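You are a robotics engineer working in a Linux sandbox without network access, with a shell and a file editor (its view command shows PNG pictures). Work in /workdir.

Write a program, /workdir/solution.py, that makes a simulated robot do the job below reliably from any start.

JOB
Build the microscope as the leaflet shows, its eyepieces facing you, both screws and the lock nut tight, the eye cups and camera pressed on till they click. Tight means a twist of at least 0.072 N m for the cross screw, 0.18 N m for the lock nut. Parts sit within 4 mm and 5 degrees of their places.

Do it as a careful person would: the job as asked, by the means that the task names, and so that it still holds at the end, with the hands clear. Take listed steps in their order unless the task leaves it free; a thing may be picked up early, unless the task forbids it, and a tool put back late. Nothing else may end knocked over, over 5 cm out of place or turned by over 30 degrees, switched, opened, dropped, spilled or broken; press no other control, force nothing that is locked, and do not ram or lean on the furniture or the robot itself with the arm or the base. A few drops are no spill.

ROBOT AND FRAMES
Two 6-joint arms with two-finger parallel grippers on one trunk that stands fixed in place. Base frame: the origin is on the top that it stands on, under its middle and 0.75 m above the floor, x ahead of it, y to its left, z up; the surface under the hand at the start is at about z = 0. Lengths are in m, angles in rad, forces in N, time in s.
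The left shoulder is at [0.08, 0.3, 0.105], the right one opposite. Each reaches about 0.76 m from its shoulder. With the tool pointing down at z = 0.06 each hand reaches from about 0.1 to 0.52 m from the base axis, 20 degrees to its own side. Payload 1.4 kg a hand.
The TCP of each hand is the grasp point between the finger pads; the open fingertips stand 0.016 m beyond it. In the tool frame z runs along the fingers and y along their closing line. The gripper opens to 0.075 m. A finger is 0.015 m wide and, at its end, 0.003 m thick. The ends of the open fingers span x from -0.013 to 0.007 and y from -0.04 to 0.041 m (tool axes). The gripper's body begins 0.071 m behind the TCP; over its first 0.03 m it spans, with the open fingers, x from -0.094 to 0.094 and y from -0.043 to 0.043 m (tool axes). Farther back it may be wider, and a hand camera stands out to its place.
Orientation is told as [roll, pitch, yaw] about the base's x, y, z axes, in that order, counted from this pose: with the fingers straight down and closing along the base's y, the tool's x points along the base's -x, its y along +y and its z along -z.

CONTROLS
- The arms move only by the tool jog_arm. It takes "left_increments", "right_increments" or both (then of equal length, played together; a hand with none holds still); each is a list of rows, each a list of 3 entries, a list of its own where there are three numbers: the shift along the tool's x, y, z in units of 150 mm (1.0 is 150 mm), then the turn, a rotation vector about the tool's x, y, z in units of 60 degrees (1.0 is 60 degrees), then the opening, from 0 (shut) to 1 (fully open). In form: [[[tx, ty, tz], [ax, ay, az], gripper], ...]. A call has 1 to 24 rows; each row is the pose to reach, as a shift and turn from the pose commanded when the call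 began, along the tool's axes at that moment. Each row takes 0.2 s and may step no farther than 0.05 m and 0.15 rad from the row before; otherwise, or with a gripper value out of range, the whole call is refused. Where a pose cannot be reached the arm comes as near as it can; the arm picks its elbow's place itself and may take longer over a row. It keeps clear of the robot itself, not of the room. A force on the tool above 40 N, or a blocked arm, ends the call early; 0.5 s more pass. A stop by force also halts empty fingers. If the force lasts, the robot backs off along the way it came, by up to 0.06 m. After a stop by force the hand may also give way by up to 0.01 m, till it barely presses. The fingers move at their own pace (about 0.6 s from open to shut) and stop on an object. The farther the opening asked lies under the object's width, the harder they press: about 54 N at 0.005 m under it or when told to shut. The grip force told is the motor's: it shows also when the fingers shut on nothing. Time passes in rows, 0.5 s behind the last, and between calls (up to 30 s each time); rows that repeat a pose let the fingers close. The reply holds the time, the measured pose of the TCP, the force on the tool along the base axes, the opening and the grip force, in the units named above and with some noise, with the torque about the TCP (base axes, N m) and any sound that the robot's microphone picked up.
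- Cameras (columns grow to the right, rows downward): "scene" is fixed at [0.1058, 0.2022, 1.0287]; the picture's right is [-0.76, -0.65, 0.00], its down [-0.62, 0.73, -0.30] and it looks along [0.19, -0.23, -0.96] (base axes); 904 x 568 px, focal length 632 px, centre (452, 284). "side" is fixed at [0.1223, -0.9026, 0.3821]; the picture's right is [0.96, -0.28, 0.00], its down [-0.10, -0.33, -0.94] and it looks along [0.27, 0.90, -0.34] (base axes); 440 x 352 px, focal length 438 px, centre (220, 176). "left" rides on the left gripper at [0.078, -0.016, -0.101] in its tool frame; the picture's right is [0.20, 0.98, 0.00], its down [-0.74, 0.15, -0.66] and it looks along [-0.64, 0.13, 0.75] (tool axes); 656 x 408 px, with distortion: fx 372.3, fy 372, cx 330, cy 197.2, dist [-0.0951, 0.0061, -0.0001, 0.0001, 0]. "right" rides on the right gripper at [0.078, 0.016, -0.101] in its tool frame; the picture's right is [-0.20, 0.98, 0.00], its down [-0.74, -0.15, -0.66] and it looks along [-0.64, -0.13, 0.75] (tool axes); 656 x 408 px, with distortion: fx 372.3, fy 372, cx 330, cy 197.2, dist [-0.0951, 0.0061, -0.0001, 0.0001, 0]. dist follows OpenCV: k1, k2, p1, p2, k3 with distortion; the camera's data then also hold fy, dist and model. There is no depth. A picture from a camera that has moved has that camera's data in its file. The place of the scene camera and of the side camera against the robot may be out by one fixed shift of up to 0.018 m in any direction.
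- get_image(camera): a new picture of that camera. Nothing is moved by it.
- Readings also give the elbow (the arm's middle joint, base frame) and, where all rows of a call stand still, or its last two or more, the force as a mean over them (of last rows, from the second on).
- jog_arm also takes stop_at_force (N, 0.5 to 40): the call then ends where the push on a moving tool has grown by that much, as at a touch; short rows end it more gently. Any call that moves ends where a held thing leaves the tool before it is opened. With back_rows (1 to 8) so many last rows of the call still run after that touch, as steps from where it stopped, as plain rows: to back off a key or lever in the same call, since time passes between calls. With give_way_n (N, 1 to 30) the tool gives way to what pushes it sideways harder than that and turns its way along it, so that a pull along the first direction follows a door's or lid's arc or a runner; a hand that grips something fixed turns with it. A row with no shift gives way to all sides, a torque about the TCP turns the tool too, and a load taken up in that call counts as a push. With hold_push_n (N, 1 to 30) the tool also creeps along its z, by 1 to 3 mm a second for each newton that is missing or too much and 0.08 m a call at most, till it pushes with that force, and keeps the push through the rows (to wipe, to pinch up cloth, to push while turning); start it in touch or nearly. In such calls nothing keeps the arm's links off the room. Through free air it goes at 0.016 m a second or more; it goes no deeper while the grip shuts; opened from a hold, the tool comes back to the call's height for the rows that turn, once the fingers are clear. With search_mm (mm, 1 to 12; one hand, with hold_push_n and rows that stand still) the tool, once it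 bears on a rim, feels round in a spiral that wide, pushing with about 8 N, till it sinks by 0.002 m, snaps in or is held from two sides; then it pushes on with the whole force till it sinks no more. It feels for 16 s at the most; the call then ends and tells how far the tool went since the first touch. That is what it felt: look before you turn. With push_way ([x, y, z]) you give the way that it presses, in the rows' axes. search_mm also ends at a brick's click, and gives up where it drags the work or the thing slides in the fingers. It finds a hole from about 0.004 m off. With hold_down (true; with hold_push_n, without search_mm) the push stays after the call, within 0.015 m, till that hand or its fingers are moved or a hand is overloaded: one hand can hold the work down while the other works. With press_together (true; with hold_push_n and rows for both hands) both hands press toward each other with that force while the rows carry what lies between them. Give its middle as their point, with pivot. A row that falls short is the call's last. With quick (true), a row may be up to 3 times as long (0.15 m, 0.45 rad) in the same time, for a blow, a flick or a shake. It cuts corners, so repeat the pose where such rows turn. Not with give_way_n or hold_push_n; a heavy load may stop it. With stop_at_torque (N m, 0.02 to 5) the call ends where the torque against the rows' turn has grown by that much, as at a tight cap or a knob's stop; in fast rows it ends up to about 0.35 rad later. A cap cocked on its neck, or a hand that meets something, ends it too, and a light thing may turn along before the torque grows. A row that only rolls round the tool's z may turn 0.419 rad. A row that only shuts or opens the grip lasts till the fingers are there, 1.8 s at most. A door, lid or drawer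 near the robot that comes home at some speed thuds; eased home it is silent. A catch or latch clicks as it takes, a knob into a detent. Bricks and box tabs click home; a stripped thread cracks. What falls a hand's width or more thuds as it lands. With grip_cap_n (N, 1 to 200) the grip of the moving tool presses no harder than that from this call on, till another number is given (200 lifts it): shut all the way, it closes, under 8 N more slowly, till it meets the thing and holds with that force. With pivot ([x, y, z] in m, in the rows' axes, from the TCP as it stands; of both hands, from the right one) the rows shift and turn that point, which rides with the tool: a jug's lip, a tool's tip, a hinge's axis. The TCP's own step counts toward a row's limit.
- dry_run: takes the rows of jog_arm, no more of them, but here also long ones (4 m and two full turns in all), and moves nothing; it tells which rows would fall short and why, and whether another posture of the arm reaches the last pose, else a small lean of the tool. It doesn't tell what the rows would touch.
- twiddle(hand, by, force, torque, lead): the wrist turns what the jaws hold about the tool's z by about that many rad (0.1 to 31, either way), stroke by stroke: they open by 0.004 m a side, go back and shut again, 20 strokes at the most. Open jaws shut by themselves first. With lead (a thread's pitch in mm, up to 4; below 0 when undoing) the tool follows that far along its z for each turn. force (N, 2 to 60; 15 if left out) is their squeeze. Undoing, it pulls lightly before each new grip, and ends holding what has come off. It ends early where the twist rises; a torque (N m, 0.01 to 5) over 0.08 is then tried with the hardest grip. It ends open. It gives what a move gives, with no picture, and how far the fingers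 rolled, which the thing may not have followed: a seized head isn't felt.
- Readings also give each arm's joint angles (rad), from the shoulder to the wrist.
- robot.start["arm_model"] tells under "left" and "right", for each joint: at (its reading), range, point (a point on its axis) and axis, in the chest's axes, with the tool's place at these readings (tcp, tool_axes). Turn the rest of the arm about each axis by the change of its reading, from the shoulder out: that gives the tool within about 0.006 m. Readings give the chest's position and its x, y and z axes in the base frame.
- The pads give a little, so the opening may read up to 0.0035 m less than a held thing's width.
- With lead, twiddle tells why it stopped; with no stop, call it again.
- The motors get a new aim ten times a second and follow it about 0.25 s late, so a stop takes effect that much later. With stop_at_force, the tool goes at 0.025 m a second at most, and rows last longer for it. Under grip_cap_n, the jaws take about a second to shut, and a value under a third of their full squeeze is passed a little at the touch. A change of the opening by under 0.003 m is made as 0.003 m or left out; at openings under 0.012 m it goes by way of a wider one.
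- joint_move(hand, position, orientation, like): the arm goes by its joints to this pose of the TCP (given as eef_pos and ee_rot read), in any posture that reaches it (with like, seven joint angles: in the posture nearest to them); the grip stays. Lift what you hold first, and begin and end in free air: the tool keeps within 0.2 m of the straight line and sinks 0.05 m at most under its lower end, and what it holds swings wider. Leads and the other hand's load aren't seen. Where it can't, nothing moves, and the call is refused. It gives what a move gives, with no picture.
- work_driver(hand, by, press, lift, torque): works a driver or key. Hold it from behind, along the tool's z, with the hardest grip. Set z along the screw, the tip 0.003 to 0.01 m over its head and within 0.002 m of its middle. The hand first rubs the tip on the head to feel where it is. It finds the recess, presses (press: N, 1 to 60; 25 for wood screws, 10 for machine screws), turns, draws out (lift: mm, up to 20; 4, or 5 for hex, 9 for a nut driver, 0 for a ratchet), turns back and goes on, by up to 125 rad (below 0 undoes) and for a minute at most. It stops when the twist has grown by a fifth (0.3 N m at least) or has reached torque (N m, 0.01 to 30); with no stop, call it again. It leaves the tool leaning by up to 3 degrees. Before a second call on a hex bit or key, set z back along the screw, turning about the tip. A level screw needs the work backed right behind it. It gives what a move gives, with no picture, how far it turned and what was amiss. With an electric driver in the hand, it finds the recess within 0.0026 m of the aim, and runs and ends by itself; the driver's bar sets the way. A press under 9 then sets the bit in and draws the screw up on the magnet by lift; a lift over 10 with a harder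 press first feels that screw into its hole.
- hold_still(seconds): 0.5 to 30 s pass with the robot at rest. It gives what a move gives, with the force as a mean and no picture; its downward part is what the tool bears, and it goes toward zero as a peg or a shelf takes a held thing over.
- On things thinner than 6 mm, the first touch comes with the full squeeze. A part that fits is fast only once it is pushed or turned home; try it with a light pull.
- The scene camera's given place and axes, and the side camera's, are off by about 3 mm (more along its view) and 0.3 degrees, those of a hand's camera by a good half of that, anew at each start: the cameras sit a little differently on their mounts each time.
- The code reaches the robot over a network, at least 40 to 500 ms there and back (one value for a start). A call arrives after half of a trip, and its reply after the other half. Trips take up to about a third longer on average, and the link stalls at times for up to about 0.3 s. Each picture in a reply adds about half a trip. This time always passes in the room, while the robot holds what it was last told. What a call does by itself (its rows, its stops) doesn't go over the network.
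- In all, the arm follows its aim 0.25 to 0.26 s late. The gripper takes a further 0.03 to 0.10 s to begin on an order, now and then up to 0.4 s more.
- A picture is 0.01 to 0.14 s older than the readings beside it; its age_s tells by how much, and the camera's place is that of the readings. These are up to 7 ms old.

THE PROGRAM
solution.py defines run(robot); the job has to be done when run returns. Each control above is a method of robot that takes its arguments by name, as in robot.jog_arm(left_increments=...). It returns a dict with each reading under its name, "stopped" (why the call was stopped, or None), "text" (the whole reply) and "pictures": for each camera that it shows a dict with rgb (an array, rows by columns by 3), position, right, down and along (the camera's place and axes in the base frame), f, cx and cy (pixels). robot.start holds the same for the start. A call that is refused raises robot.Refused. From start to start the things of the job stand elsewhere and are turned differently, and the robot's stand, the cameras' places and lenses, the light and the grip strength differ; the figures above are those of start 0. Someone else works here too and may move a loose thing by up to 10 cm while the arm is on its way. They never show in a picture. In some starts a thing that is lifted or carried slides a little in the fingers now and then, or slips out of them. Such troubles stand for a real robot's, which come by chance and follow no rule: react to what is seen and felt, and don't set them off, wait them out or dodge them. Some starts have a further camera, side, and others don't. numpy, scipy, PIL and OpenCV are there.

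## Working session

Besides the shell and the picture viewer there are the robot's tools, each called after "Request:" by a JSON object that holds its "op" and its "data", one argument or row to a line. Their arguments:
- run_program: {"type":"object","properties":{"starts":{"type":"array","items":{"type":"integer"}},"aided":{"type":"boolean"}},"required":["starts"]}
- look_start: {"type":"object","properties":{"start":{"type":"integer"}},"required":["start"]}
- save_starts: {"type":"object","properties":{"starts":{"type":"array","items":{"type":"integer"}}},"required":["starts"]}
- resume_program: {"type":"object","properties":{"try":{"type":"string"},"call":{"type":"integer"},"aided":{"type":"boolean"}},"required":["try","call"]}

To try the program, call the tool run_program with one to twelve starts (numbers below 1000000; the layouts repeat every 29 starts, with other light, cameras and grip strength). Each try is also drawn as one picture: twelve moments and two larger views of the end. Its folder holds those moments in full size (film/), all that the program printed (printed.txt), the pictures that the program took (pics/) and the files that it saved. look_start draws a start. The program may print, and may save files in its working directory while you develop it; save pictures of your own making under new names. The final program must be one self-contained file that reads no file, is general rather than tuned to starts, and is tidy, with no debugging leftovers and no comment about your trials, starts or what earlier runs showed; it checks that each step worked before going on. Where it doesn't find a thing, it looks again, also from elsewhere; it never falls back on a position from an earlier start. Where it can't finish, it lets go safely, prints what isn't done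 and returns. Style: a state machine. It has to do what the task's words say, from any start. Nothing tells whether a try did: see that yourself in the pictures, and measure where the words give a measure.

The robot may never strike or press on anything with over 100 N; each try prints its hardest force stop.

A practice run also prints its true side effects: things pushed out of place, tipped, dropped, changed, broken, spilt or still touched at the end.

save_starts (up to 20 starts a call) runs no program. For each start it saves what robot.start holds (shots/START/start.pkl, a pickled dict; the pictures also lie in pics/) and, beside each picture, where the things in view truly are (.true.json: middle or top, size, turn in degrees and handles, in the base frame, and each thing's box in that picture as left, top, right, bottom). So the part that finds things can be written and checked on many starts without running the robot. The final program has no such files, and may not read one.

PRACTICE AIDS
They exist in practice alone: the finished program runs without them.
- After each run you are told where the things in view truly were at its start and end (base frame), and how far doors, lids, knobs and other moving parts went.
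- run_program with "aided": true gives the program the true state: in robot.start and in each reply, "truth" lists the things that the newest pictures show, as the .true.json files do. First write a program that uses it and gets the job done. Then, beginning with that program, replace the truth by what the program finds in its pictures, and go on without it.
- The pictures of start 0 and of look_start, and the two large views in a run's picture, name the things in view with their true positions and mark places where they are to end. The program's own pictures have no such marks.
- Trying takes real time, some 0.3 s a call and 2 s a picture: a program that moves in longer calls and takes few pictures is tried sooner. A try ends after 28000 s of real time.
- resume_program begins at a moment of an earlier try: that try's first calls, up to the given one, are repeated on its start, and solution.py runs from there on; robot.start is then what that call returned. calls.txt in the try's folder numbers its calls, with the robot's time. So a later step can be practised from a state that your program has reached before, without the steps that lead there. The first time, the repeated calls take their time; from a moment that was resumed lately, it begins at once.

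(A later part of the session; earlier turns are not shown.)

```bash
cd /workdir; cat src/a_geom.py src/b_shape.py
```

```text
import math

import cv2
import numpy as np

MM = 1e-3
DEG = math.pi / 180


# ---------------------------------------------------------------------------------------------
# Poses are 4 x 4 matrices.

def rotation(v):
    return cv2.Rodrigues(np.array(v, float))[0]


def rotvec(R):
    v = np.array([R[2, 1] - R[1, 2], R[0, 2] - R[2, 0], R[1, 0] - R[0, 1]]) / 2
    sine, cosine = np.linalg.norm(v), (R[0, 0] + R[1, 1] + R[2, 2] - 1) / 2
    if sine < 1e-4 and cosine < 0:
        return cv2.Rodrigues(np.array(R[:3, :3]))[0].ravel()
    return v * math.atan2(sine, cosine) / sine if sine > 1e-12 else v


def pose(p=(0, 0, 0), R=None):
    T = np.eye(4)
    T[:3, 3] = p
    if R is not None:
        T[:3, :3] = R
    return T


def shift(x, y, z):
    return pose((x, y, z))


def mm(x, y, z):
    return pose((x * MM, y * MM, z * MM))


def rx(a):
    c, s = math.cos(a), math.sin(a)
    return np.array([[1, 0, 0, 0], [0, c, -s, 0], [0, s, c, 0], [0, 0, 0, 1]])


def ry(a):
    c, s = math.cos(a), math.sin(a)
    return np.array([[c, 0, s, 0], [0, 1, 0, 0], [-s, 0, c, 0], [0, 0, 0, 1]])


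def rz(a):
    c, s = math.cos(a), math.sin(a)
    return np.array([[c, -s, 0, 0], [s, c, 0, 0], [0, 0, 1, 0], [0, 0, 0, 1]])


def inv(T):
    return pose(-T[:3, :3].T @ T[:3, 3], T[:3, :3].T)


def apply(T, points):
    return np.asarray(points) @ T[:3, :3].T + T[:3, 3]


def nudge(x):
    """The pose made of a shift x[:3] and a rotation vector x[3:]."""
    return pose(x[:3], rotation(x[3:]))


def twist(T):
    """The inverse of nudge."""
    return np.r_[T[:3, 3], rotvec(T)]


def adjoint(T):
    """Carries small motions from the frame T into the frame that T is given in."""
    R, (x, y, z) = T[:3, :3], T[:3, 3]
    A = np.zeros((6, 6))
    A[:3, :3] = A[3:, 3:] = R
    A[:3, 3:] = np.array([[0, -z, y], [z, 0, -x], [-y, x, 0]]) @ R
    return A


def between(A, B, share):
    return A @ nudge(twist(inv(A) @ B) * share)


def unit(v):
    return v / np.maximum(np.linalg.norm(v, axis=-1, keepdims=True), 1e-12)


def norm(v):
    return float(np.linalg.norm(v))


def wrap(a, period=2 * math.pi):
    return (a + period / 2) % period - period / 2


def yaw_of(T):
    return math.atan2(T[1, 0] - T[0, 1], T[0, 0] + T[1, 1])


def angle_between(a, b):
    return math.atan2(norm(np.cross(a, b)), float(np.dot(a, b)))


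def turn_onto(a, b):
    """The least rotation that takes the direction a to the direction b."""
    return pose(R=rotation(unit(np.cross(a, b)) * angle_between(a, b)))


def about(point, T):
    """The rotation T carried out about a point."""
    return pose(point) @ T @ pose(-np.asarray(point))
from a_geom import *
# ---------------------------------------------------------------------------------------------
# Shapes are made of boxes and tubes.

WOOD, WHITE, BLACK, GREY, STEEL, RED, BLUE, YELLOW, LENS, GREEN, PINE = range(11)
ALBEDO = np.array([(160, 120, 75), (195, 195, 180), (48, 46, 45), (85, 87, 88), (140, 135, 125),
                   (160, 40, 30), (30, 70, 140), (210, 175, 50), (30, 55, 80), (50, 100, 50),
                   (175, 140, 80)], float)
WALL_SHADE = np.array([0.74, 0.68, 0.62])


class Solid:
    """A box or a tube along z, perhaps with a hole through it. Sizes are given in millimetres."""

    def __init__(self, colour, z, box=None, d=None, hole=None, bore=None, at=(0, 0), frame=None,
                 bevel=0.0, corner=0.0, weight=1.0):
        self.colour, self.bevel, self.weight = colour, bevel * MM, weight
        self.T = (np.eye(4) if frame is None else frame) @ mm(at[0], at[1], (z[0] + z[1]) / 2)
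        self.back = inv(self.T)
        self.height = (z[1] - z[0]) * MM / 2
        self.round = box is None
        self.outer = np.array((d, d) if self.round else box) * MM / 2
        hole = (bore, bore) if bore else hole
        self.inner = None if hole is None else np.array(hole) * MM / 2
        self.corner = self.outer[0] if self.round else corner * MM
        self.counts = {}

    def count(self, key, value):
        return self.counts.setdefault(key, int(round(value)))

    def span(self, o, d, half):
        """Where rays enter and leave the endless prism with these half sizes."""
        if self.round:
            a, b = np.maximum(d[:, 0] ** 2 + d[:, 1] ** 2, 1e-12), d[:, :2] @ o[:2]
            square = b * b - a * (o[:2] @ o[:2] - half[0] ** 2)
            root, met = np.sqrt(np.abs(square)), square > 0
            near, far = (-b - root) / a, (-b + root) / a
        else:
            t0, t1 = (-half - o[:2]) / d[:, :2], (half - o[:2]) / d[:, :2]
            near, far = np.minimum(t0, t1), np.maximum(t0, t1)
            near, far = np.maximum(near[:, 0], near[:, 1]), np.minimum(far[:, 0], far[:, 1])
            met = near < far
        return np.where(met, near, np.inf), np.where(met, far, -np.inf)

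    def hit(self, eye, rays):
        """The depth at which rays meet the solid, and the face: 0 an end, 1 or 2 a wall, 5 or 6 inside."""
        o, d = apply(self.back, eye), rays @ self.T[:3, :3] + 1e-12
        enter, leave = self.span(o, d, self.outer)
        z0, z1 = (-self.height - o[2]) / d[:, 2], (self.height - o[2]) / d[:, 2]
        cap = np.minimum(z0, z1)
        t, far = np.maximum(enter, cap), np.minimum(leave, np.maximum(z0, z1))
        face, half = (enter > cap).astype(int), self.outer
        if self.inner is not None:
            enter, leave = self.span(o, d, self.inner)
            inside = (t > enter) & (t < leave)
            t, face = np.where(inside, leave, t), np.where(inside, 5, face)
            half = np.where(inside[:, None], self.inner, self.outer)
        t = np.where((t < far) & (t > 0), t, np.inf)
        if not self.round:
            p = np.abs(o[:2] + d[:, :2] * np.minimum(t, 9)[:, None])
            if self.corner > 2 * MM:
                over = np.maximum(p - self.outer + self.corner, 0)
                t = np.where((face == 0) & (np.hypot(over[:, 0], over[:, 1]) > self.corner), np.inf, t)
            p = p / half
            face = face + ((face > 0) & (p[:, 1] > p[:, 0]))
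        return t, face

    def distance(self, points):
        """The distance from points to the solid, its hole counted as filled; below 0 inside."""
        p = apply(self.back, points)
        z = np.abs(p[:, 2]) - self.height
        if self.round:
            side = np.hypot(p[:, 0], p[:, 1]) - self.corner
        else:
            q = np.abs(p[:, :2]) - self.outer + self.corner
            side = (np.hypot(np.maximum(q[:, 0], 0), np.maximum(q[:, 1], 0))
                    + np.minimum(np.maximum(q[:, 0], q[:, 1]), 0) - self.corner)
        return np.hypot(np.maximum(side, 0), np.maximum(z, 0)) + np.minimum(np.maximum(side, z), 0)

    def rim(self, half, corner, step, key):
        """Points and outward normals round a rounded rectangle."""
        points, normals, core = [], [], half - corner
        for k, n in enumerate(np.array([(1.0, 0), (0, 1), (-1, 0), (0, -1)])):
            t = np.array([-n[1], n[0]])
            length = abs(core @ t)
            m = self.count((key, k % 2), 2 * length / step)
            points += [n * abs(half @ n) + t * length * ((2 * i + 1) / m - 1) for i in range(m)]
            normals += [n] * m
            m = self.count(key, max(1.57 * corner / step, 3) if self.round or corner > 2 * MM else 0)
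            for a in (k + (np.arange(m) + 0.5) / max(m, 1)) * math.pi / 2:
                normals.append(np.array([math.cos(a), math.sin(a)]))
                points.append(core * np.sign(n + t) + normals[-1] * corner)
        return np.array(points), np.array(normals)

    def edges(self, step):
        """Rows of a point, the normals of its two faces and the bevel, along the sharp edges."""
        rims = [(self.outer, self.corner, 1)]
        if self.inner is not None:
            rims.append((self.inner, self.inner[0] if self.round else 0.0, -1))
        rows = []
        for half, corner, sign in rims:
            P, N = self.rim(half, corner, step, sign)
            one = np.ones((len(P), 1))
            for up in (1, -1):
                rows.append(np.hstack([P, up * self.height * one, sign * N, 0 * one, 0 * N, up * one,
                                       self.bevel * (sign > 0) * one]))
        if not self.round:
            m = self.count("z", max(2 * self.height / step, 1))
            rows.append([[sx * self.outer[0], sy * self.outer[1], self.height * ((2 * i + 1) / m - 1),
                          sx, 0, 0, 0, sy, 0, max(self.corner, self.bevel)]
                         for sx in (1, -1) for sy in (1, -1) for i in range(m)])
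        rows, R = np.vstack(rows), self.T[:3, :3]
        return np.hstack([apply(self.T, rows[:, :3]), rows[:, 3:6] @ R.T, rows[:, 6:9] @ R.T, rows[:, 9:]])

    def limbs(self, eye, step):
        """Points and tangents of the two lines along which a tube's wall turns away from the eye."""
        o, r, length = apply(self.back, eye), self.corner, max(self.height - self.bevel, 0)
        m = self.count("z", 2 * length / step)
        spread = math.acos(r / max(math.hypot(o[0], o[1]), 1.001 * r))
        a = np.repeat(math.atan2(o[1], o[0]) + np.array([spread, -spread]), m)
        z = np.tile(length * ((2 * np.arange(m) + 1) / max(m, 1) - 1), 2)
        return apply(self.T, np.c_[r * np.cos(a), r * np.sin(a), z]), np.tile(self.T[:3, 2], (2 * m, 1))


class Shape:
    """A rigid body made of solids, with samples every step millimetres along their edges."""

    def __init__(self, solids, step=1.5):
        self.solids, self.step = solids, step * MM
        rows = [solid.edges(self.step) for solid in solids]
        self.owner = np.repeat(np.arange(len(solids)), [len(r) for r in rows])
        self.rows = np.vstack(rows)
        self.low, self.high = self.rows[:, :3].min(0), self.rows[:, :3].max(0)
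        self.centre = (self.low + self.high) / 2
        self.radius = np.linalg.norm(self.rows[:, :3] - self.centre, axis=1).max()

    def outline(self, eye):
        """Edge points, tangents, owning solids and weights as seen from eye."""
        P, n1, n2, bevel = self.rows[:, :3], self.rows[:, 3:6], self.rows[:, 6:9], self.rows[:, 9:]
        view, tangent = unit(eye - P), np.cross(n1, n2)
        front1, front2 = (n1 * view).sum(1) > 0, (n2 * view).sum(1) > 0
        crease = front1 & front2
        out = unit(np.cross(tangent, view))
        out *= np.sign((out * (n1 + n2)).sum(1))[:, None]
        out[crease] = unit(n1 + n2)[crease]
        weight = (front1 | front2) * np.where(crease, np.where(bevel[:, 0] > 2.5 * MM, 0.0, 0.7), 1.0)
        pieces = [(P + bevel * (out - n1 - n2), tangent, self.owner, weight)]
        for i, solid in enumerate(self.solids):
            if solid.round:
                P, tangent = solid.limbs(eye, self.step)
                pieces.append((P, tangent, np.full(len(P), i), np.ones(len(P))))
        P, tangent, owner, weight = (np.concatenate(x) for x in zip(*pieces))
        return P, tangent, owner, weight * np.array([solid.weight for solid in self.solids])[owner]


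def cast(bodies, rays):
    """What camera rays meet first of the (shape, pose in the camera) pairs.

    Gives the depth, and rows of body, solid, face and colour."""
    depth, what = np.full(len(rays), np.inf), np.tile([-1, -1, 0, WOOD], (len(rays), 1))
    length = np.linalg.norm(rays, axis=1)
    for k, (shape, T) in enumerate(bodies):
        c = apply(T, shape.centre)
        near = np.flatnonzero(c @ c - (rays @ c / length) ** 2 < (shape.radius + MM) ** 2)
        if len(near) == 0:
            continue
        eye, local = inv(T)[:3, 3], rays[near] @ T[:3, :3]
        for i, solid in enumerate(shape.solids):
            t, face = solid.hit(eye, local)
            front = t < depth[near] - 1e-5
            j = near[front]
            depth[j], what[j] = t[front], (k, i, 0, solid.colour)
            what[j, 2] = face[front]
    return depth, what
```

```bash
cd /workdir; cat src/d_picture.py src/e_kin.py
```

```text
from b_shape import *
# ---------------------------------------------------------------------------------------------
# Pictures, and how a shape's edges are matched to them.


class Picture:
    def __init__(self, data):
        self.rgb = np.asarray(data["rgb"])
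        self.f = np.array([data["f"], data.get("fy", data["f"])], float)
        self.c = np.array([data["cx"], data["cy"]], float) - 0.5
        self.k = np.zeros(2) if data.get("dist") is None else np.array(data["dist"][:2], float)
        u, _, v = np.linalg.svd(np.array([data["right"], data["down"], data["along"]], float).T)
        self.told = pose(data["position"], u @ v)
        self.image = cv2.GaussianBlur(self.rgb.astype(np.float32), (0, 0), 0.7)
        self.free = np.zeros(self.rgb.shape[:2], np.uint8)
        self.free[2:-2, 2:-2] = 1
        self.slopes = {}

    def project(self, P):
        x = P[..., :2] / np.maximum(P[..., 2:], 1e-3)
        r = np.minimum((x * x).sum(-1, keepdims=True), 2.5)
        return x * (1 + self.k[0] * r + self.k[1] * r * r) * self.f + self.c

    def rays(self, uv):
        x = bent = (np.asarray(uv, float) - self.c) / self.f
        for _ in range(5 if self.k.any() else 0):
            r = (x * x).sum(-1, keepdims=True)
            x = bent / (1 + self.k[0] * r + self.k[1] * r * r)
        return np.concatenate([x, np.ones_like(x[..., :1])], -1)

    def sample(self, image, uv, how=cv2.INTER_LINEAR):
        uv = np.asarray(uv, np.float32)
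        if uv.ndim == 2:
            return self.sample(image, uv[None], how)[0] if len(uv) else image[0, :0]
        return cv2.remap(image, uv[..., 0], uv[..., 1], how)

    def shows(self, uv):
        return self.sample(self.free, uv, cv2.INTER_NEAREST) > 0

    def cover(self, points, margin):
        """Marks the hull of these points (camera frame) as hidden."""
        points = points[points[:, 2] > 0.01]
        if len(points) > 2:
            hull = cv2.convexHull(np.round(self.project(points)).clip(-9999, 9999).astype(np.int32))
            cv2.fillConvexPoly(self.free, hull, 0)
            cv2.polylines(self.free, [hull], True, 0, 2 * margin)

    def gradients(self, scale):
        if scale not in self.slopes:
            image = cv2.GaussianBlur(self.image, (0, 0), 0.6 * scale)
            gain = self.free[..., None] * (1 + scale / 3) / 8 / (image.mean(-1, keepdims=True) + 40)
            self.slopes[scale] = [cv2.Sobel(image, -1, *d) * gain.astype(np.float32) for d in ((1, 0), (0, 1))]
        return self.slopes[scale]


class Edges:
    """The samples of one body's edges that a picture should show."""

    def __init__(self, picture, bodies, k):
        shape, T = bodies[k]
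        P, tangent, owner, weight = shape.outline(inv(T)[:3, 3])
        seen = apply(T, P)
        uv = picture.project(seen)
        along = (picture.project(seen + 1e-4 * tangent @ T[:3, :3].T) - uv) / 1e-4
        weight = weight * np.minimum(np.linalg.norm(along, axis=1) * shape.step / 3, 1.0)
        j = np.flatnonzero((weight > 0) & (seen[:, 2] > 0.02) & picture.shows(uv))
        normal = unit(along[j])[:, ::-1] * [1, -1]
        depth, what = cast(bodies, picture.rays(np.vstack([uv[j] - normal, uv[j] + normal])))
        depth, what, z = np.minimum(depth, 9).reshape(2, -1), what.reshape(2, -1, 4), seen[j, 2]
        slack = 3 * MM + 5 * z / picture.f[0]
        own = (what[..., 0] == k) & (what[..., 1] == owner[j]) & (np.abs(depth - z) < slack)
        alike = (what[0][:, [0, 2, 3]] == what[1][:, [0, 2, 3]]).all(1) & (np.abs(depth[0] - depth[1]) < slack)
        keep = own.any(0) & (depth.min(0) > z - slack) & ~alike
        self.index = j[keep]
        self.P, self.uv, self.normal = P[self.index], uv[self.index], normal[keep]
        colour = what[:, keep, 3]
        look = ALBEDO[colour] * np.where(what[:, keep, 2:3] > 0, WALL_SHADE, 1.0)
        self.signed = (np.linalg.norm(look[1] - look[0], axis=1) > 45) & (colour != STEEL).all(0)
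        self.step = unit(look[1] - look[0])
        self.weight = weight[self.index] * np.where(self.signed | (colour[0] != colour[1]), 1.0, 0.4)

    def strength(self, slope, rows=slice(None)):
        """How well colour slopes (samples, places, 3) across the samples suit the edges expected."""
        size = np.sqrt((slope * slope).sum(-1))
        agree = (slope * self.step[rows, None]).sum(-1) / (size + 1e-6)
        return size * np.where(self.signed[rows, None], np.clip(0.6 + 0.8 * agree, 0.15, 1.0), 1.0)

    def match(self, picture, reach):
        """Offsets in pixels, along the normals, to the likeliest edges, and the trust in each."""
        half = int(4 * reach + 4)
        u = np.arange(-half, half + 1) * 0.5
        line = self.uv[:, None] + u[None, :, None] * self.normal[:, None]
        aside = self.normal[:, None, ::-1] * [1, -1]
        profile = sum(picture.sample(picture.image, line + k * aside) for k in (-1, 0, 1)) / 3
        slope = self.strength(profile[:, 2:] - profile[:, :-2])
        peak = (slope[:, 1:-1] >= slope[:, :-2]) & (slope[:, 1:-1] > slope[:, 2:]) & picture.shows(line[:, 2:-2])
        contrast = slope[:, 1:-1] / (profile[:, 2:-2].mean(-1) + 40)
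        k = np.argmax(peak * contrast / (contrast + 0.12) * np.exp(-0.5 * (u[2:-2] / reach) ** 2), 1)
        i = np.arange(len(k))
        a, b, c = slope[i, k], slope[i, k + 1], slope[i, k + 2]
        offset = u[k + 2] + 0.5 * np.clip((a - c) / (2 * (a - 2 * b + c) - 1e-9), -1, 1)
        return offset, peak[i, k] * contrast[i, k] ** 2 / (contrast[i, k] ** 2 + 0.06 ** 2)

    def scores(self, picture, shifts, scale, most=160):
        """How well the samples lie on edges under each of these shifts in the picture."""
        total = np.cumsum(self.weight)
        rows = np.unique(np.searchsorted(total, (np.arange(most) + 0.5) / most * total[-1]))
        at, n = self.uv[rows, None] + shifts, self.normal[rows, None]
        gx, gy = (picture.sample(g, at) for g in picture.gradients(scale))
        across = self.strength(gx * n[..., :1] + gy * n[..., 1:], rows)
        across = np.maximum(across - np.linalg.norm(gx * n[..., 1:] - gy * n[..., :1], axis=-1), 0)
        return (across / (across + 0.08)).mean(0)

    def jacobian(self, picture, T):
        """How the samples move along their normals as the body shifts and turns in its own axes."""
        seen = apply(T, self.P)
        g = np.stack([((picture.project(seen + d) - self.uv) * self.normal).sum(1) for d in np.eye(3) * 1e-5], 1)
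        g = g @ T[:3, :3] / 1e-5
        return np.hstack([g, np.cross(self.P, g)])
from d_picture import *
# ---------------------------------------------------------------------------------------------
# The arms' kinematics. Joints: azimuth, shoulder, elbow, wrist pitch, wrist yaw, roll.

HANDS = ("right", "left")
ROOT = {"right": np.array([0.06, -0.3, 0.105]), "left": np.array([0.06, 0.3, 0.105])}
UPPER_ARM, FOREARM, WRIST, HAND, HAND_OFFSET, SHOULDER_OFFSET = 0.264, 0.2522, 0.0739, 0.1666, 0.044, 0.02
ELBOW_BEND = 0.2402
JOINT_LOW = np.array([-2.3, -1.0, 0.45, -1.5359, -1.5359, -2.0595])
JOINT_HIGH = np.array([2.3, 2.0595, 2.75, 1.5359, 1.5359, 2.0595])
DOWN = np.diag([-1.0, 1, -1, 1])
MOUNT = {"right": nudge([0.0777, 0.0161, -0.101, -0.5147, -0.633, 1.690])}
MOUNT["left"] = np.diag([1, -1, 1, 1]) @ MOUNT["right"] @ np.diag([-1, 1, 1, 1])


def links(hand, q):
    """The frames of the turret, upper arm, forearm, wrist link, hand and tool."""
    turret = pose(ROOT[hand]) @ rz(q[0])
    upper = turret @ shift(SHOULDER_OFFSET, 0, 0) @ ry(q[1])
    fore = upper @ shift(0, 0, UPPER_ARM) @ ry(q[2] - ELBOW_BEND)
    wrist = fore @ shift(0, 0, FOREARM) @ ry(q[3] + ELBOW_BEND)
    palm = wrist @ shift(0, 0, WRIST) @ rx(-q[4])
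    return turret, upper, fore, wrist, palm, palm @ rz(q[5]) @ shift(HAND_OFFSET, 0, HAND)


def forward(hand, q):
    return links(hand, q)[5]


def joint_motions(hand, q):
    """The tool's small motion, in its own axes, for a turn of each joint."""
    frames = links(hand, q)
    back = inv(frames[5])
    axes = ((0, 5, 1), (1, 4, 1), (2, 4, 1), (3, 4, 1), (4, 3, -1), (4, 5, 1))
    return np.stack([sign * adjoint(back @ frames[link])[:, axis] for link, axis, sign in axes], 1)


def inverse(hand, T):
    """The joint angles for a tool pose, or None where it is too far."""
    x, y, z = T[:3, 3] - HAND * T[:3, 2] - HAND_OFFSET * T[:3, 0] - ROOT[hand]
    azimuth = math.atan2(y, x)
    local = rz(-azimuth) @ T
    yaw = math.asin(max(-1.0, min(1.0, local[1, 2])))
    pitch = wrap(math.atan2(local[0, 2], local[2, 2]) - 2.5) + 2.5
    r, h = math.hypot(x, y) - SHOULDER_OFFSET - WRIST * math.sin(pitch), z - WRIST * math.cos(pitch)
    cosine = (r * r + h * h - UPPER_ARM ** 2 - FOREARM ** 2) / (2 * UPPER_ARM * FOREARM)
    if abs(cosine) > 1:
        return None
    bend = math.acos(cosine)
    shoulder = math.atan2(r, h) - math.atan2(FOREARM * math.sin(bend), UPPER_ARM + FOREARM * cosine)
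    rolled = rx(yaw) @ ry(-pitch) @ local
    elbow = bend + ELBOW_BEND
    return np.array([azimuth, shoulder, elbow, pitch - shoulder - elbow, yaw, math.atan2(rolled[1, 0], rolled[0, 0])])


def joint_room(q):
    """How far the joints are from their nearest limit."""
    return -1.0 if q is None else float(min((q - JOINT_LOW).min(), (JOINT_HIGH - q).min()))


def told_pose(reply, hand):
    roll, pitch, yaw = reply[hand + "_ee_rot"]
    return pose(reply[hand + "_eef_pos"]) @ rz(yaw) @ ry(pitch) @ rx(roll) @ DOWN


def finger_hulls(hand, opening):
    """Convex pieces of the gripper that the hand's camera sees, in the tool frame."""
    tip = [(7.5, 0, 16), (7.5, 2.5, 16), (-6, 0, 17), (-6, 2.5, 17), (7.5, 6.3, -10), (7.5, 0.5, -10), (-20, 0.5, -10)]
    blade = [(7.5, 6.3, -10), (7.5, 0.5, -10), (-20, 0.5, -10), (-45, 3, -52), (7, 3, -52), (6.5, 24, -49),
             (6, 24.2, -59), (6, 24, -75), (6, 3, -75), (-45, 3, -75)]
    rack = [(x, y, z) for x in (6.5, -8) for y in (24, -35) for z in (-59.5, -80)]
    rail = [(x, y, z) for x in (3, -45) for y in (-52, 52) for z in (-67, -85)]
    side = -1 if hand == "right" else 1
    pieces = [(np.array(piece) * MM + [0, opening / 2, 0]) * [1, s, 1] for piece in (tip, blade) for s in (1, -1)]
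    return pieces + [(np.array(rack) * MM + [0, opening / 2, 0]) * [1, side, 1], np.array(rail) * MM]
```

```bash
cd /workdir; cat devlib.py dv.py vt.py; cat fitdev.py f2.py f4.py; cat solution.py; ls cu v | head -120
```

```text
import numpy as np, pickle, os, json
from scipy.spatial.transform import Rotation as Rot
R0=np.diag([-1.,1.,-1.])
def rpy2R(r): return Rot.from_euler('xyz',r).as_matrix()@R0
def R2rpy(R): return Rot.from_matrix(R@R0).as_euler('xyz')
def rv(v): return Rot.from_rotvec(v).as_matrix()
def vr(R): return Rot.from_matrix(R).as_rotvec()
def Rz(a): return rv([0,0,a])
def Ry(a): return rv([0,a,0])
def Rx(a): return rv([a,0,0])
def cam_in_tool(rep,hand):
    p=rep['pictures'][hand]; R=rpy2R(rep[hand+'_ee_rot']); t=np.array(rep[hand+'_eef_pos'])
    C=np.array([p['right'],p['down'],p['along']]).T
    return R.T@C, R.T@(np.array(p['position'])-t)
def backproj(p,u,v,z):
    d=np.array(p['along'])+np.array(p['right'])*(u-p['cx'])/p['f']+np.array(p['down'])*(v-p['cy'])/p['f']
    return np.array(p['position'])+d*(z-p['position'][2])/d[2]

# ---- kinematics (6 joints; index 2 of the 7 readings is a dummy)
def fk_model(m,q7,chest_z=0.105):
    R=np.eye(3); t=np.zeros(3)
    for a,p,ax,q in zip(m['at'],m['point'],m['axis'],q7):
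        ax=np.array(ax,float)
        if not ax.any(): continue
        Rj=rv(ax/np.linalg.norm(ax)*(q-a)); p=np.array(p)
        t=t+R@(p-Rj@p); R=R@Rj
    return R@np.array(m['tool_axes']).T, R@np.array(m['tcp'])+t+[0,0,chest_z]
L1,L2,L3,L4,OFF=0.264,0.2522,0.0739,0.1666,0.0440
LIM=np.array([[-2.583,3.019],[-1.5359,2.0595],[0.0349,3.0543],[-1.5359,1.5359],[-1.5359,1.5359],[-2.0595,2.0595]])
BEND=0.2402
def ik(hand,p,R):
    """q = [azimuth, shoulder, elbow, wrist pitch, wrist yaw, roll] (geometric signs)"""
    y0=0.3 if hand=='left' else -0.3
    W=np.asarray(p)-L4*R[:,2]-OFF*R[:,0]
    az=np.arctan2(W[1]-y0,W[0]-0.06)
    Rl=Rz(-az)@R
    z=Rl[:,2]
    q5=np.arcsin(np.clip(z[1],-1,1))
    pitch=np.arctan2(z[0],z[2])
    if pitch<-0.5: pitch+=2*np.pi
    r=np.hypot(W[0]-0.06,W[1]-y0)-0.02-L3*np.sin(pitch); h=W[2]-0.105-L3*np.cos(pitch)
    c=(r*r+h*h-L1*L1-L2*L2)/(2*L1*L2)
    if abs(c)>1: return None
    e=np.arccos(c)
    q2=np.arctan2(r,h)-np.arctan2(L2*np.sin(e),L1+L2*np.cos(e))
    q3=e+BEND
    Rw=Ry(pitch)@Rx(-q5)
    Rr=Rw.T@Rl
    q6=np.arctan2(Rr[1,0],Rr[0,0])
    return np.array([az,q2,q3,pitch-q2-q3,q5,q6])
def margin(q):
    if q is None: return -9
    lo=LIM[:,0].copy(); lo[2]=BEND+0.15
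    return min((q-lo).min(),(LIM[:,1]-q).min())

def fk(hand,q):
    y0=0.3 if hand=='left' else -0.3
    e=q[2]-BEND; pitch=q[1]+q[2]+q[3]
    r=0.02+L1*np.sin(q[1])+L2*np.sin(q[1]+e)+L3*np.sin(pitch)
    h=0.105+L1*np.cos(q[1])+L2*np.cos(q[1]+e)+L3*np.cos(pitch)
    R=Rz(q[0])@Ry(pitch)@Rx(-q[4])@Rz(q[5])
    W=np.array([0.06+r*np.cos(q[0]),y0+r*np.sin(q[0]),h])
    return W+L4*R[:,2]+OFF*R[:,0],R
def toolR(az,tilt,roll=0.0):
    return Rz(np.radians(az))@Ry(-np.radians(tilt))@R0@Rz(np.radians(roll))
CAMR={'left':np.array([[0.202,-0.7385,-0.6433],[0.9793,0.1512,0.1338],[-0.0015,-0.657,0.7539]]),
      'right':np.array([[-0.202,-0.7385,-0.6433],[0.9793,-0.1512,-0.1338],[0.0015,-0.657,0.7539]])}
CAMP={'left':np.array([0.078,-0.016,-0.101]),'right':np.array([0.078,0.016,-0.101])}
class Arm:
    def __init__(s,robot,hand):
        s.robot,s.hand=robot,hand; s.rep=robot.start
        s.p,s.R=s.meas(); s.g=min(1,s.rep[hand+'_gripper_width']/0.075)
    def meas(s): return np.array(s.rep[s.hand+'_eef_pos']),rpy2R(s.rep[s.hand+'_ee_rot'])
    def force(s): return np.array(s.rep[s.hand+'_wrist_force'])
    def width(s): return s.rep[s.hand+'_gripper_width']
    def rows(s,poses,**kw):
        rows=[[(s.R.T@(p-s.p)/0.15).tolist(),(vr(s.R.T@R)/np.radians(60)).tolist(),float(g)] for p,R,g in poses]
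        s.rep=s.robot.jog_arm(**{s.hand+'_increments':rows},**kw)
        s.p,s.R,s.g=poses[-1]
        extra=[l for l in s.rep['text'].split('\n') if not l.startswith(('time_s','left_','right_','chest')) and 'joints allow' not in l]
        if s.rep['stopped'] or extra: print('  !',s.hand,s.rep['stopped'],extra)
        return s.rep
    def line(s,p,R=None,g=None,step=0.04,rstep=0.13,hold=0,**kw):
        p=np.array(p,float); R=s.R if R is None else R; g=s.g if g is None else g
        w=vr(s.R.T@R); n=max(1,int(np.ceil(max(np.linalg.norm(p-s.p)/step,np.linalg.norm(w)/rstep))))
        P=[(s.p+(p-s.p)*k/n,s.R@rv(w*k/n),g) for k in range(1,n+1)]; P+=[P[-1]]*hold
        for i in range(0,len(P),24):
            s.rows(P[i:i+24],**kw)
            if s.rep['stopped']: break
        return s.rep
    def joint(s,p,R,g=None,hold=0):
        g=s.g if g is None else g
        q0=ik(s.hand,s.p,s.R); q1=ik(s.hand,p,R)
        assert margin(q1)>0,(p,q1)
        n=1
        while True:
            P=[fk(s.hand,q0+(q1-q0)*k/n) for k in range(n+1)]
            if all(np.linalg.norm(a[0]-b[0])<0.045 and np.linalg.norm(vr(a[1].T@b[1]))<0.14 for a,b in zip(P,P[1:])): break
            n+=1
        P=[(a,b,g) for a,b in P[1:]]; P+=[P[-1]]*hold
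        for i in range(0,len(P),16):
            s.rows(P[i:i+16])
            if s.rep['stopped']: break
    def grip(s,g,n=1,**kw): return s.rows([(s.p,s.R,g)]*n,**kw)
    def pic(s,cam=None): return s.robot.get_image(camera=cam or s.hand)['pictures'][cam or s.hand]
    def aim(s,target,dist,R,uv=(0,-0.2)):
        d=np.array([uv[0],uv[1],1.]); d/=np.linalg.norm(d)
        return np.array(target)-R@(CAMP[s.hand]+CAMR[s.hand]@d*dist)
def savepic(name,p,arm=None):
    d=dict(p); 
    if arm is not None: d['rep']={k:v for k,v in arm.rep.items() if k not in('pictures','text','arm_model')}; d['hand']=arm.hand; d['cmd']=(arm.p,arm.R)
    os.makedirs('d',exist_ok=True); pickle.dump(d,open(f'd/{name}.pkl','wb'))
import sys; sys.path.insert(0,'/workdir/src')
from e_kin import *
import pickle, os, glob
from vt import tile, crop, gam, load
np.set_printoptions(linewidth=200,suppress=True,precision=2)
def draw(pic,bodies,s=2,ks=None,g=0.75,box=None,mask=False):
    im=(255*(pic.rgb[:,:,::-1]/255.)**g).astype(np.uint8)
    if mask: im[pic.free==0]=im[pic.free==0]//2+np.array([60,0,0],np.uint8)
    im=cv2.resize(im,None,fx=s,fy=s,interpolation=cv2.INTER_CUBIC)
    for k in (range(len(bodies)) if ks is None else ks):
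        E=Edges(pic,bodies,k)
        for u,v in (E.uv+0.5)*s-0.5: cv2.circle(im,(int(round(u)),int(round(v))),1 if s>2.9 else 0,[(0,0,255),(0,255,0),(255,0,255)][k%3],-1)
    if box is not None: im=im[max(0,int(box[1]*s)):int(box[3]*s),max(0,int(box[0]*s)):int(box[2]*s)]
    return im
def around(pic,body,pad=8):
    uv=pic.project(apply(body[1],body[0].rows[:,:3])); return [*(uv.min(0)-pad),*(uv.max(0)+pad)]
import cv2, numpy as np, pickle, glob, os
def load(n,d='cu'): return pickle.load(open(f'{d}/{n}.pkl','rb'))
def bgr(p): return np.ascontiguousarray(p['rgb'][:,:,::-1])
def gam(im,g=0.7): return (255*(im/255.)**g).astype(np.uint8)
def tile(ims,cols,name):
    h=max(i.shape[0] for i in ims); w=max(i.shape[1] for i in ims)
    ims=[cv2.copyMakeBorder(i,0,h-i.shape[0],0,w-i.shape[1],0) for i in ims]
    while len(ims)%cols: ims.append(ims[0]*0)
    cv2.imwrite(name,np.vstack([np.hstack(ims[i:i+cols]) for i in range(0,len(ims),cols)]))
def crop(im,cx,cy,w,h,s,rot=True):
    M=np.array([[s,0,w*s/2-cx*s],[0,s,h*s/2-cy*s]],float)
    o=cv2.warpAffine(im,M,(int(w*s),int(h*s)),flags=cv2.INTER_CUBIC)
    return cv2.rotate(o,cv2.ROTATE_180) if rot else o
from vis import *
import pickle
def track(pic,shape,T,reach=40,prior=(0.02,0.1),others=(),verbose=False):
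    """free 6-dof fit with weak prior (dev)"""
    E=Edges(pic,[(shape,T),*others],0)
    if len(E.P)<10: return None
    if reach>5:
        d,sc=E.search(pic,reach)
        m=E.uv.mean(0); a,b=unit(pic.rays(m)),unit(pic.rays(m+d))
        T=pose(R=rotv(np.cross(a,b)))@T
    T0=T.copy(); x=np.zeros(6); W=np.diag(1/np.repeat(prior,3)**2)
    for r in (6,4,3,2,1.5,1.2,1.0):
        E=Edges(pic,[(shape,T),*others],0)
        if len(E.P)<10: return None
        res,w=E.match(pic,E.uv,r); J=twist_jacobian(pic,T,E.P,E.n); dx=np.zeros(6)
        for _ in range(3):
            ww=w*E.w/(1+((res-J@dx)/(0.5*r))**2)**2*0.1/(0.3*r)**2
            H=(J.T*ww)@J
            dx=np.linalg.solve(H+W,(J.T*ww)@res-W@x)
        x+=dx; T=T@nudge(dx)
    q=((np.abs(res-J@dx)<1)*w*E.w).sum()/E.w.sum()
    return T,H,q
def draw(pic,bodies,s=2,ks=None,g=0.8,box=None):
    im=(255*(pic.rgb[:,:,::-1]/255.)**g).astype(np.uint8)
    im=cv2.resize(im,None,fx=s,fy=s,interpolation=cv2.INTER_CUBIC)
    for k in (range(len(bodies)) if ks is None else ks):
        E=Edges(pic,bodies,k)
        for u,v in (E.uv+0.5)*s-0.5: cv2.circle(im,(int(round(u)),int(round(v))),1 if s>2.5 else 0,(0,0,255) if k%2==0 else (0,255,0),-1)
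    if box is not None: im=im[max(0,int(box[1]*s)):int(box[3]*s),max(0,int(box[0]*s)):int(box[2]*s)]
    return im
FM={'right':[[(231,154),(256,325),(360,345),(372,372),(440,368),(456,355),(424,116),(450,126),(600,262),(618,292),(575,372),(560,408),(90,408),(70,378),(100,305),(215,160)]],
    'left':[[(231,117),(192,378),(330,375),(345,345),(405,343),(428,153),(443,160),(560,305),(596,380),(560,408),(85,408),(32,298),(48,262),(215,122)]]}
def mask_open(pic,hand):
    m=np.zeros_like(pic.free); cv2.fillPoly(m,[np.array(p) for p in FM[hand]],1)
    pic.free[cv2.dilate(m,np.ones((13,13),np.uint8))>0]=0
    return pic
def fitdims(build,dims,free,views,iters=4,prior=None):
    """views: list of [pic, T]; fits the free dims and the poses"""
    for it in range(iters):
        sh=build(dims); ns=[x.n for x in sh.solids]
        var=[]
        for f in free:
            d=dict(dims); d[f]+=0.02; var.append(build(d,ns))
        A=np.eye(len(free))*0.05; b=np.zeros(len(free)); qs=[]
        for v in views:
            pic=v[0]; out=track(pic,sh,v[1],reach=0,prior=(0.01,0.05))
            if out is None: continue
            T,H,q=out; v[1]=T; qs.append(q)
            E=Edges(pic,[(sh,T)],0); r=max(1.0,3-it*0.7)
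            res,w=E.match(pic,E.uv,r); J=twist_jacobian(pic,T,E.P,E.n); eye=inv(T)[:3,3]
            D=np.stack([(J[:,:3]*(x.outline(eye)[0][E.index]-E.P)).sum(1)/0.02 for x in var],1)
            D=np.clip(D,-8,8)
            ww=w*E.w/(1+(res/(0.7*r))**2)**2*0.3
            Hi=np.linalg.inv((J.T*ww)@J+np.diag(1/np.repeat(prior or (0.01,0.05),3)**2)); B=(D.T*ww)@J
            A+=(D.T*ww)@D-B@Hi@B.T; b+=(D.T*ww)@res-B@Hi@((J.T*ww)@res)
        dx=np.linalg.solve(A,b)
        for f,d in zip(free,dx): dims[f]+=float(np.clip(d,-2,2))
    sd=np.sqrt(np.diag(np.linalg.inv(A)))
    print('q',np.round(np.mean(qs),2),' '.join(f'{f}={dims[f]:.2f}({s:.2f})' for f,s in zip(free,sd)))
    return dims
def builder(fn,step=1.5):
    def build(d,ns=None):
        class D: pass
        o=D(); o.__dict__.update(d); sol=fn(o)
        if ns is not None:
            for x,n in zip(sol,ns): x.n=dict(n or {})
        return Shape(sol,step)
    return build
from fitdev import *
from vt import *
def base(d): return [Solid(WHITE,(3,18),box=(160,200),corner=10.5,bevel=1.1),
   Solid(WHITE,(18,20.7),d=69.3,bore=60.3,at=(0,-30),weight=.5),
   Solid(WHITE,(18,20.9),box=(91,47),hole=(84.3,40.3),at=(0,60),weight=.5)]+[
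   Solid(BLACK,(17,18.05),d=3.6,at=(s*32,60),weight=3) for s in (1,-1)]+[
   Solid(GREY,(18,28.7),d=4.8,at=(s*46,-6),bevel=1) for s in (1,-1)]
sh=Shape(base(0),2)
dims,allv=pickle.load(open('b0.pkl','rb')); out={}
for st,vs in allv.items():
    out[st]=[]
    for k,T,H,q in vs:
        d=load(f'cal_{k}',f'runs/008_start{st}/d'); pic=mask_open(Picture(d),'right')
        T=T.copy(); T[:3,3]=T[:3,3]*160/158+T[:3,2]*0.0002
        T,H,q=track(pic,sh,T,reach=0)
        d.pop('rgb'); out[st].append((k,T,H,q,d,pic.T))
pickle.dump(out,open('b1.pkl','wb'))
from fitdev import *
import devlib as D
np.set_printoptions(linewidth=200,suppress=True,precision=2)
out=pickle.load(open('b1.pkl','rb'))
MOUNT=pose(np.array([77.7,16.1,-101.0])*MM,rotv([-0.5147,-0.633,1.690]))
def skew(v): return np.array([[0,-v[2],v[1]],[v[2],0,-v[0]],[-v[1],v[0],0]])
def jac(q):
    p,R=D.fk('right',q); J=np.zeros((6,6))
    for j in range(6):
        d=np.zeros(6); d[j]=1e-6; p1,R1=D.fk('right',q+d); J[:,j]=np.r_[p1-p,vrot(R1@R.T)]/1e-6
    return J
def torque(q):
    def U(q):
        e=q[2]-D.BEND; h1=D.L1*np.cos(q[1]); h2=h1+D.L2*np.cos(q[1]+e); p,R=D.fk('right',q); h3=h2+D.L3*np.cos(q[1]+q[2]+q[3])
        return 9.81*(1.47*h1*.5+0.98*(h1+.5*(h2-h1))+0.47*(h2+h3)/2+0.4*h3+0.7*(h3+0.08*R[2,2]))
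    return np.array([(U(q+d)-U(q-d))/2e-5 for d in np.eye(6)*1e-5])
data={}
for st,vs in out.items():
  tr=pickle.load(open(f'runs/008_start{st}/truth.pkl','rb'))[0]
  Tw=shift(*tr['centre'][:2],0)@rz(np.radians(tr['yaw'])); L=[]; prev=None
  for k,T,H,q,d,Tc in vs:
    Tt=Tc@inv(MOUNT); Ttrue=Tw@inv(T)@inv(MOUNT); p,R=Tt[:3,3],Tt[:3,:3]
    e=np.r_[Ttrue[:3,3]-p,vrot(Ttrue[:3,:3]@R.T)]
    Rw=Tw[:3,:3]; G=np.block([[Rw,-skew(p-Tw[:3,3])@Rw],[np.zeros((3,3)),Rw]])
    C=G@np.linalg.inv(H)@G.T
    qq=D.ik('right',p,R); qc=D.ik('right',*d['cmd'])
    if q>0.75: L.append(dict(e=e,C=C,p=p,R=R,q=qq,J=jac(qq),tau=torque(qq),lag=qc-qq,Tw=Tw))
  data[st]=L
Z=np.zeros((3,3)); I=np.eye(3)
F=dict(
 off=lambda o:(o['J'],0.04), gain=lambda o:(o['J']*(o['q']-[0,0,1.8,1.2,0,0]),0.03), grav=lambda o:(o['J']*o['tau'],0.01),
 lag=lambda o:(o['J']*np.sign(o['lag']),0.01),
 world=lambda o:(np.block([[I*0.1,-skew(o['p']-o['Tw'][:3,3])],[Z,I]]),0.05),
 truth=lambda o:(np.block([[I*0.1,-skew(o['p']-o['Tw'][:3,3])],[Z,I]])[:,[0,1,2,5]],0.005),
 mount=lambda o:(np.block([[o['R'],-skew(o['R']@-MOUNT[:3,3])@o['R']*2],[Z,o['R']*2]]),0.0015),
 tool=lambda o:(np.block([[o['R']*.1,Z],[Z,o['R']]]),0.05),
 const=lambda o:(np.block([[I*.1,Z],[Z,I]]),0.05),
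 linp=lambda o:(np.kron(o['p']-[.36,-.3,.15],np.block([[I*.3,Z],[Z,I]])),0.1),
 linq=lambda o:(np.kron((o['q']-[0,0,1.8,1.2,0,0]),np.block([[I*.3,Z],[Z,I]])),0.03),
 sin1=lambda o:(np.hstack([o['J']*np.sin(o['q']),o['J']*np.cos(o['q'])]),0.02),
 sin2=lambda o:(np.hstack([o['J']*np.sin(2*o['q']),o['J']*np.cos(2*o['q'])]),0.01),
 offrot=lambda o:(o['J']*np.array([0,0,0,1,1,1])[:,None],0.04),
)
def test(names,show=False):
    line=[]
    for st,L in data.items():
        A=np.array([np.hstack([F[n](o)[0]*F[n](o)[1] for n in names]) for o in L]); e=np.array([o['e'] for o in L])
        W=np.array([np.linalg.inv(np.linalg.cholesky(o['C']+np.diag([2e-4]*3+[5e-4]*3)**2)) for o in L])
        Aw=(W@A); ew=(W@e[...,None])[...,0]; Hs=np.einsum('nij,nik->njk',Aw,Aw); bs=np.einsum('nij,ni->nj',Aw,ew); H=Hs.sum(0)+np.eye(A.shape[2]); b=bs.sum(0)
        r=np.array([e[i]-A[i]@np.linalg.solve(H-Hs[i],b-bs[i]) for i in range(len(L))]); x=np.linalg.solve(H,b)
        ev=((ew-Aw@x)**2).sum()+x@x+np.linalg.slogdet(H)[1]
        line.append(f'{r[:,:3].std()*1e3:.2f}mm {np.degrees(r[:,3:].std()):.2f}deg ev={ev:.0f}')
        if show:
            i=0
            for n in names:
                m=F[n](L[0])[0].shape[1]; print('   ',st,n,x[i:i+m]*F[n](L[0])[1]*(1e3 if n=='mount' else 57.3)); i+=m
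    print(names,' | '.join(line))
if __name__=='__main__':
  b=['truth','mount']
  for n in (['off'],['off','grav'],['off','world'],['off','tool'],['off','grav','world'],['off','grav','const'],['off','gain','grav'],['off','grav','world','tool'],['off','grav','gain','world','tool'],['off','grav','gain','world','tool','lag'],['off','grav','sin1','world','tool'],['const','linp'],['const','linq'],['const','tool','linp'],['const','linp','off','grav'],['offrot','const','linp']): test(b+n)
import sys; sys.path.insert(0,'/workdir')
from devlib import *
def run(robot):
    rng=np.random.default_rng(1)
    a=Arm(robot,'right')
    tr=robot.start['truth']; tr=tr if isinstance(tr,list) else tr['things']
    pickle.dump(tr,open('truth.pkl','wb'))
    c=np.array([t for t in tr if t['name']=='microscope base'][0]['centre'])
    tall=[(t['centre'][0],t['centre'][1],t['foot_top_z'][1],max(t['size'][:2])/2) for t in tr]
    def clear(p,R):
        pts=[p+R@np.array(v) for v in ([0,.04,.016],[0,-.04,.016],[.09,0,-.1],[-.09,0,-.075],[-.04,.04,-.04],[-.04,-.04,-.04],[0,0,-.07])]
        for q in pts:
            if q[2]<0.075: return False
            if q[0]>.48+.59*q[2]: return False
            for x,y,h,r in tall:
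                if np.hypot(q[0]-x,q[1]-y)<r+0.04 and q[2]<h+0.03: return False
        return True
    a.joint(a.p+[0,0,0.1],Rz(ik('right',a.p,a.R)[0])@Ry(-0.5)@Rz(-ik('right',a.p,a.R)[0])@a.R)
    for k,g in enumerate((1,0.75,0.5,0.25,0.1,0)):
        a.joint([0.35,-0.45,0.35],toolR(-20,70),g=g,hold=4); savepic(f'fing_right_{k}',a.pic(),a)
    b=Arm(robot,'left')
    for k,g in enumerate((1,0.75,0.5,0.25,0.1,0)):
        b.joint([0.35,0.3,0.35],toolR(0,70),g=g,hold=4); savepic(f'fing_left_{k}',b.pic(),b)
    a.joint([0.35,-0.35,0.25],toolR(0,30),g=1)
    az0=np.degrees(np.arctan2(c[1]+0.3,c[0]-0.06)); k=0
    while k<60:
        R=Rz(np.radians(az0+rng.uniform(-60,60)))@Ry(-np.radians(rng.uniform(-8,42)))@Rx(np.radians(rng.uniform(-20,20)))@Rz(np.radians(rng.uniform(-70,70)))@R0
        p=a.aim(c,rng.uniform(0.17,0.36),R,(rng.uniform(-.25,.25),rng.uniform(-.3,-.05)))
        q=ik('right',p,R)
        if margin(q)<0.06 or not clear(p,R) or np.hypot(p[0]-.06,p[1]+.3)<0.2: continue
        q0=ik('right',a.p,a.R)
        if not all(clear(*fk('right',q0+(q-q0)*s)) for s in np.linspace(0,1,12)): continue
        a.joint(p,R,hold=1); savepic(f'cal_{k}',a.pic(),a); k+=1
cu:
binocular_head10_0.pkl
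binocular_head10_1.pkl
binocular_head10_2.pkl
binocular_head10_3.pkl
block_0.pkl
block_1.pkl
block_2.pkl
block_3.pkl
cam_0.pkl
cam_1.pkl
cam_2.pkl
cam_3.pkl
camera_tube13_0.pkl
camera_tube13_1.pkl
camera_tube13_2.pkl
camera_tube13_3.pkl
cross_screw14_0.pkl
cross_screw14_1.pkl
cross_screw14_2.pkl
cross_screw14_3.pkl
cross_screw15_0.pkl
cross_screw15_1.pkl
cross_screw15_2.pkl
cross_screw15_3.pkl
cupa_0.pkl
cupa_1.pkl
cupa_2.pkl
cupa_3.pkl
driver_0.pkl
driver_1.pkl
driver_2.pkl
driver_3.pkl
eyepiece11_0.pkl
eyepiece11_1.pkl
eyepiece11_2.pkl
eyepiece11_3.pkl
eyepiece12_0.pkl
eyepiece12_1.pkl
eyepiece12_2.pkl
eyepiece12_3.pkl
focus_arm8_0.pkl
focus_arm8_1.pkl
focus_arm8_2.pkl
focus_arm8_3.pkl
grip_0.pkl
grip_1.pkl
grip_2.pkl
grip_3.pkl
grip_4.pkl
grip_5.pkl
gripown_0.pkl
gripown_1.pkl
gripown_2.pkl
gripown_3.pkl
gripown_4.pkl
gripown_5.pkl
long_spacer5_0.pkl
long_spacer5_1.pkl
long_spacer5_2.pkl
long_spacer5_3.pkl
microscope_base0_0.pkl
microscope_base0_1.pkl
microscope_base0_2.pkl
microscope_base0_3.pkl
nut_0.pkl
nut_1.pkl
nut_2.pkl
nut_3.pkl
ring_lamp6_0.pkl
ring_lamp6_1.pkl
ring_lamp6_2.pkl
ring_lamp6_3.pkl
short_spacer7_0.pkl
short_spacer7_1.pkl
short_spacer7_2.pkl
short_spacer7_3.pkl
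stage_clip2_0.pkl
stage_clip2_1.pkl
stage_clip2_2.pkl
stage_clip2_3.pkl
stage_clip3_0.pkl
stage_clip3_1.pkl
stage_clip3_2.pkl
stage_clip3_3.pkl
stage_disc1_0.pkl
stage_disc1_1.pkl
stage_disc1_2.pkl
stage_disc1_3.pkl
upright_column4_3.pkl
zoom_barrel9_0.pkl
zoom_barrel9_1.pkl
zoom_barrel9_2.pkl
zoom_barrel9_3.pkl

v:
a.png
b.png
c.png
l1.png
l2.png
l3.png
leaf0.png
sc0.png
sc1.png
sc2.png
```

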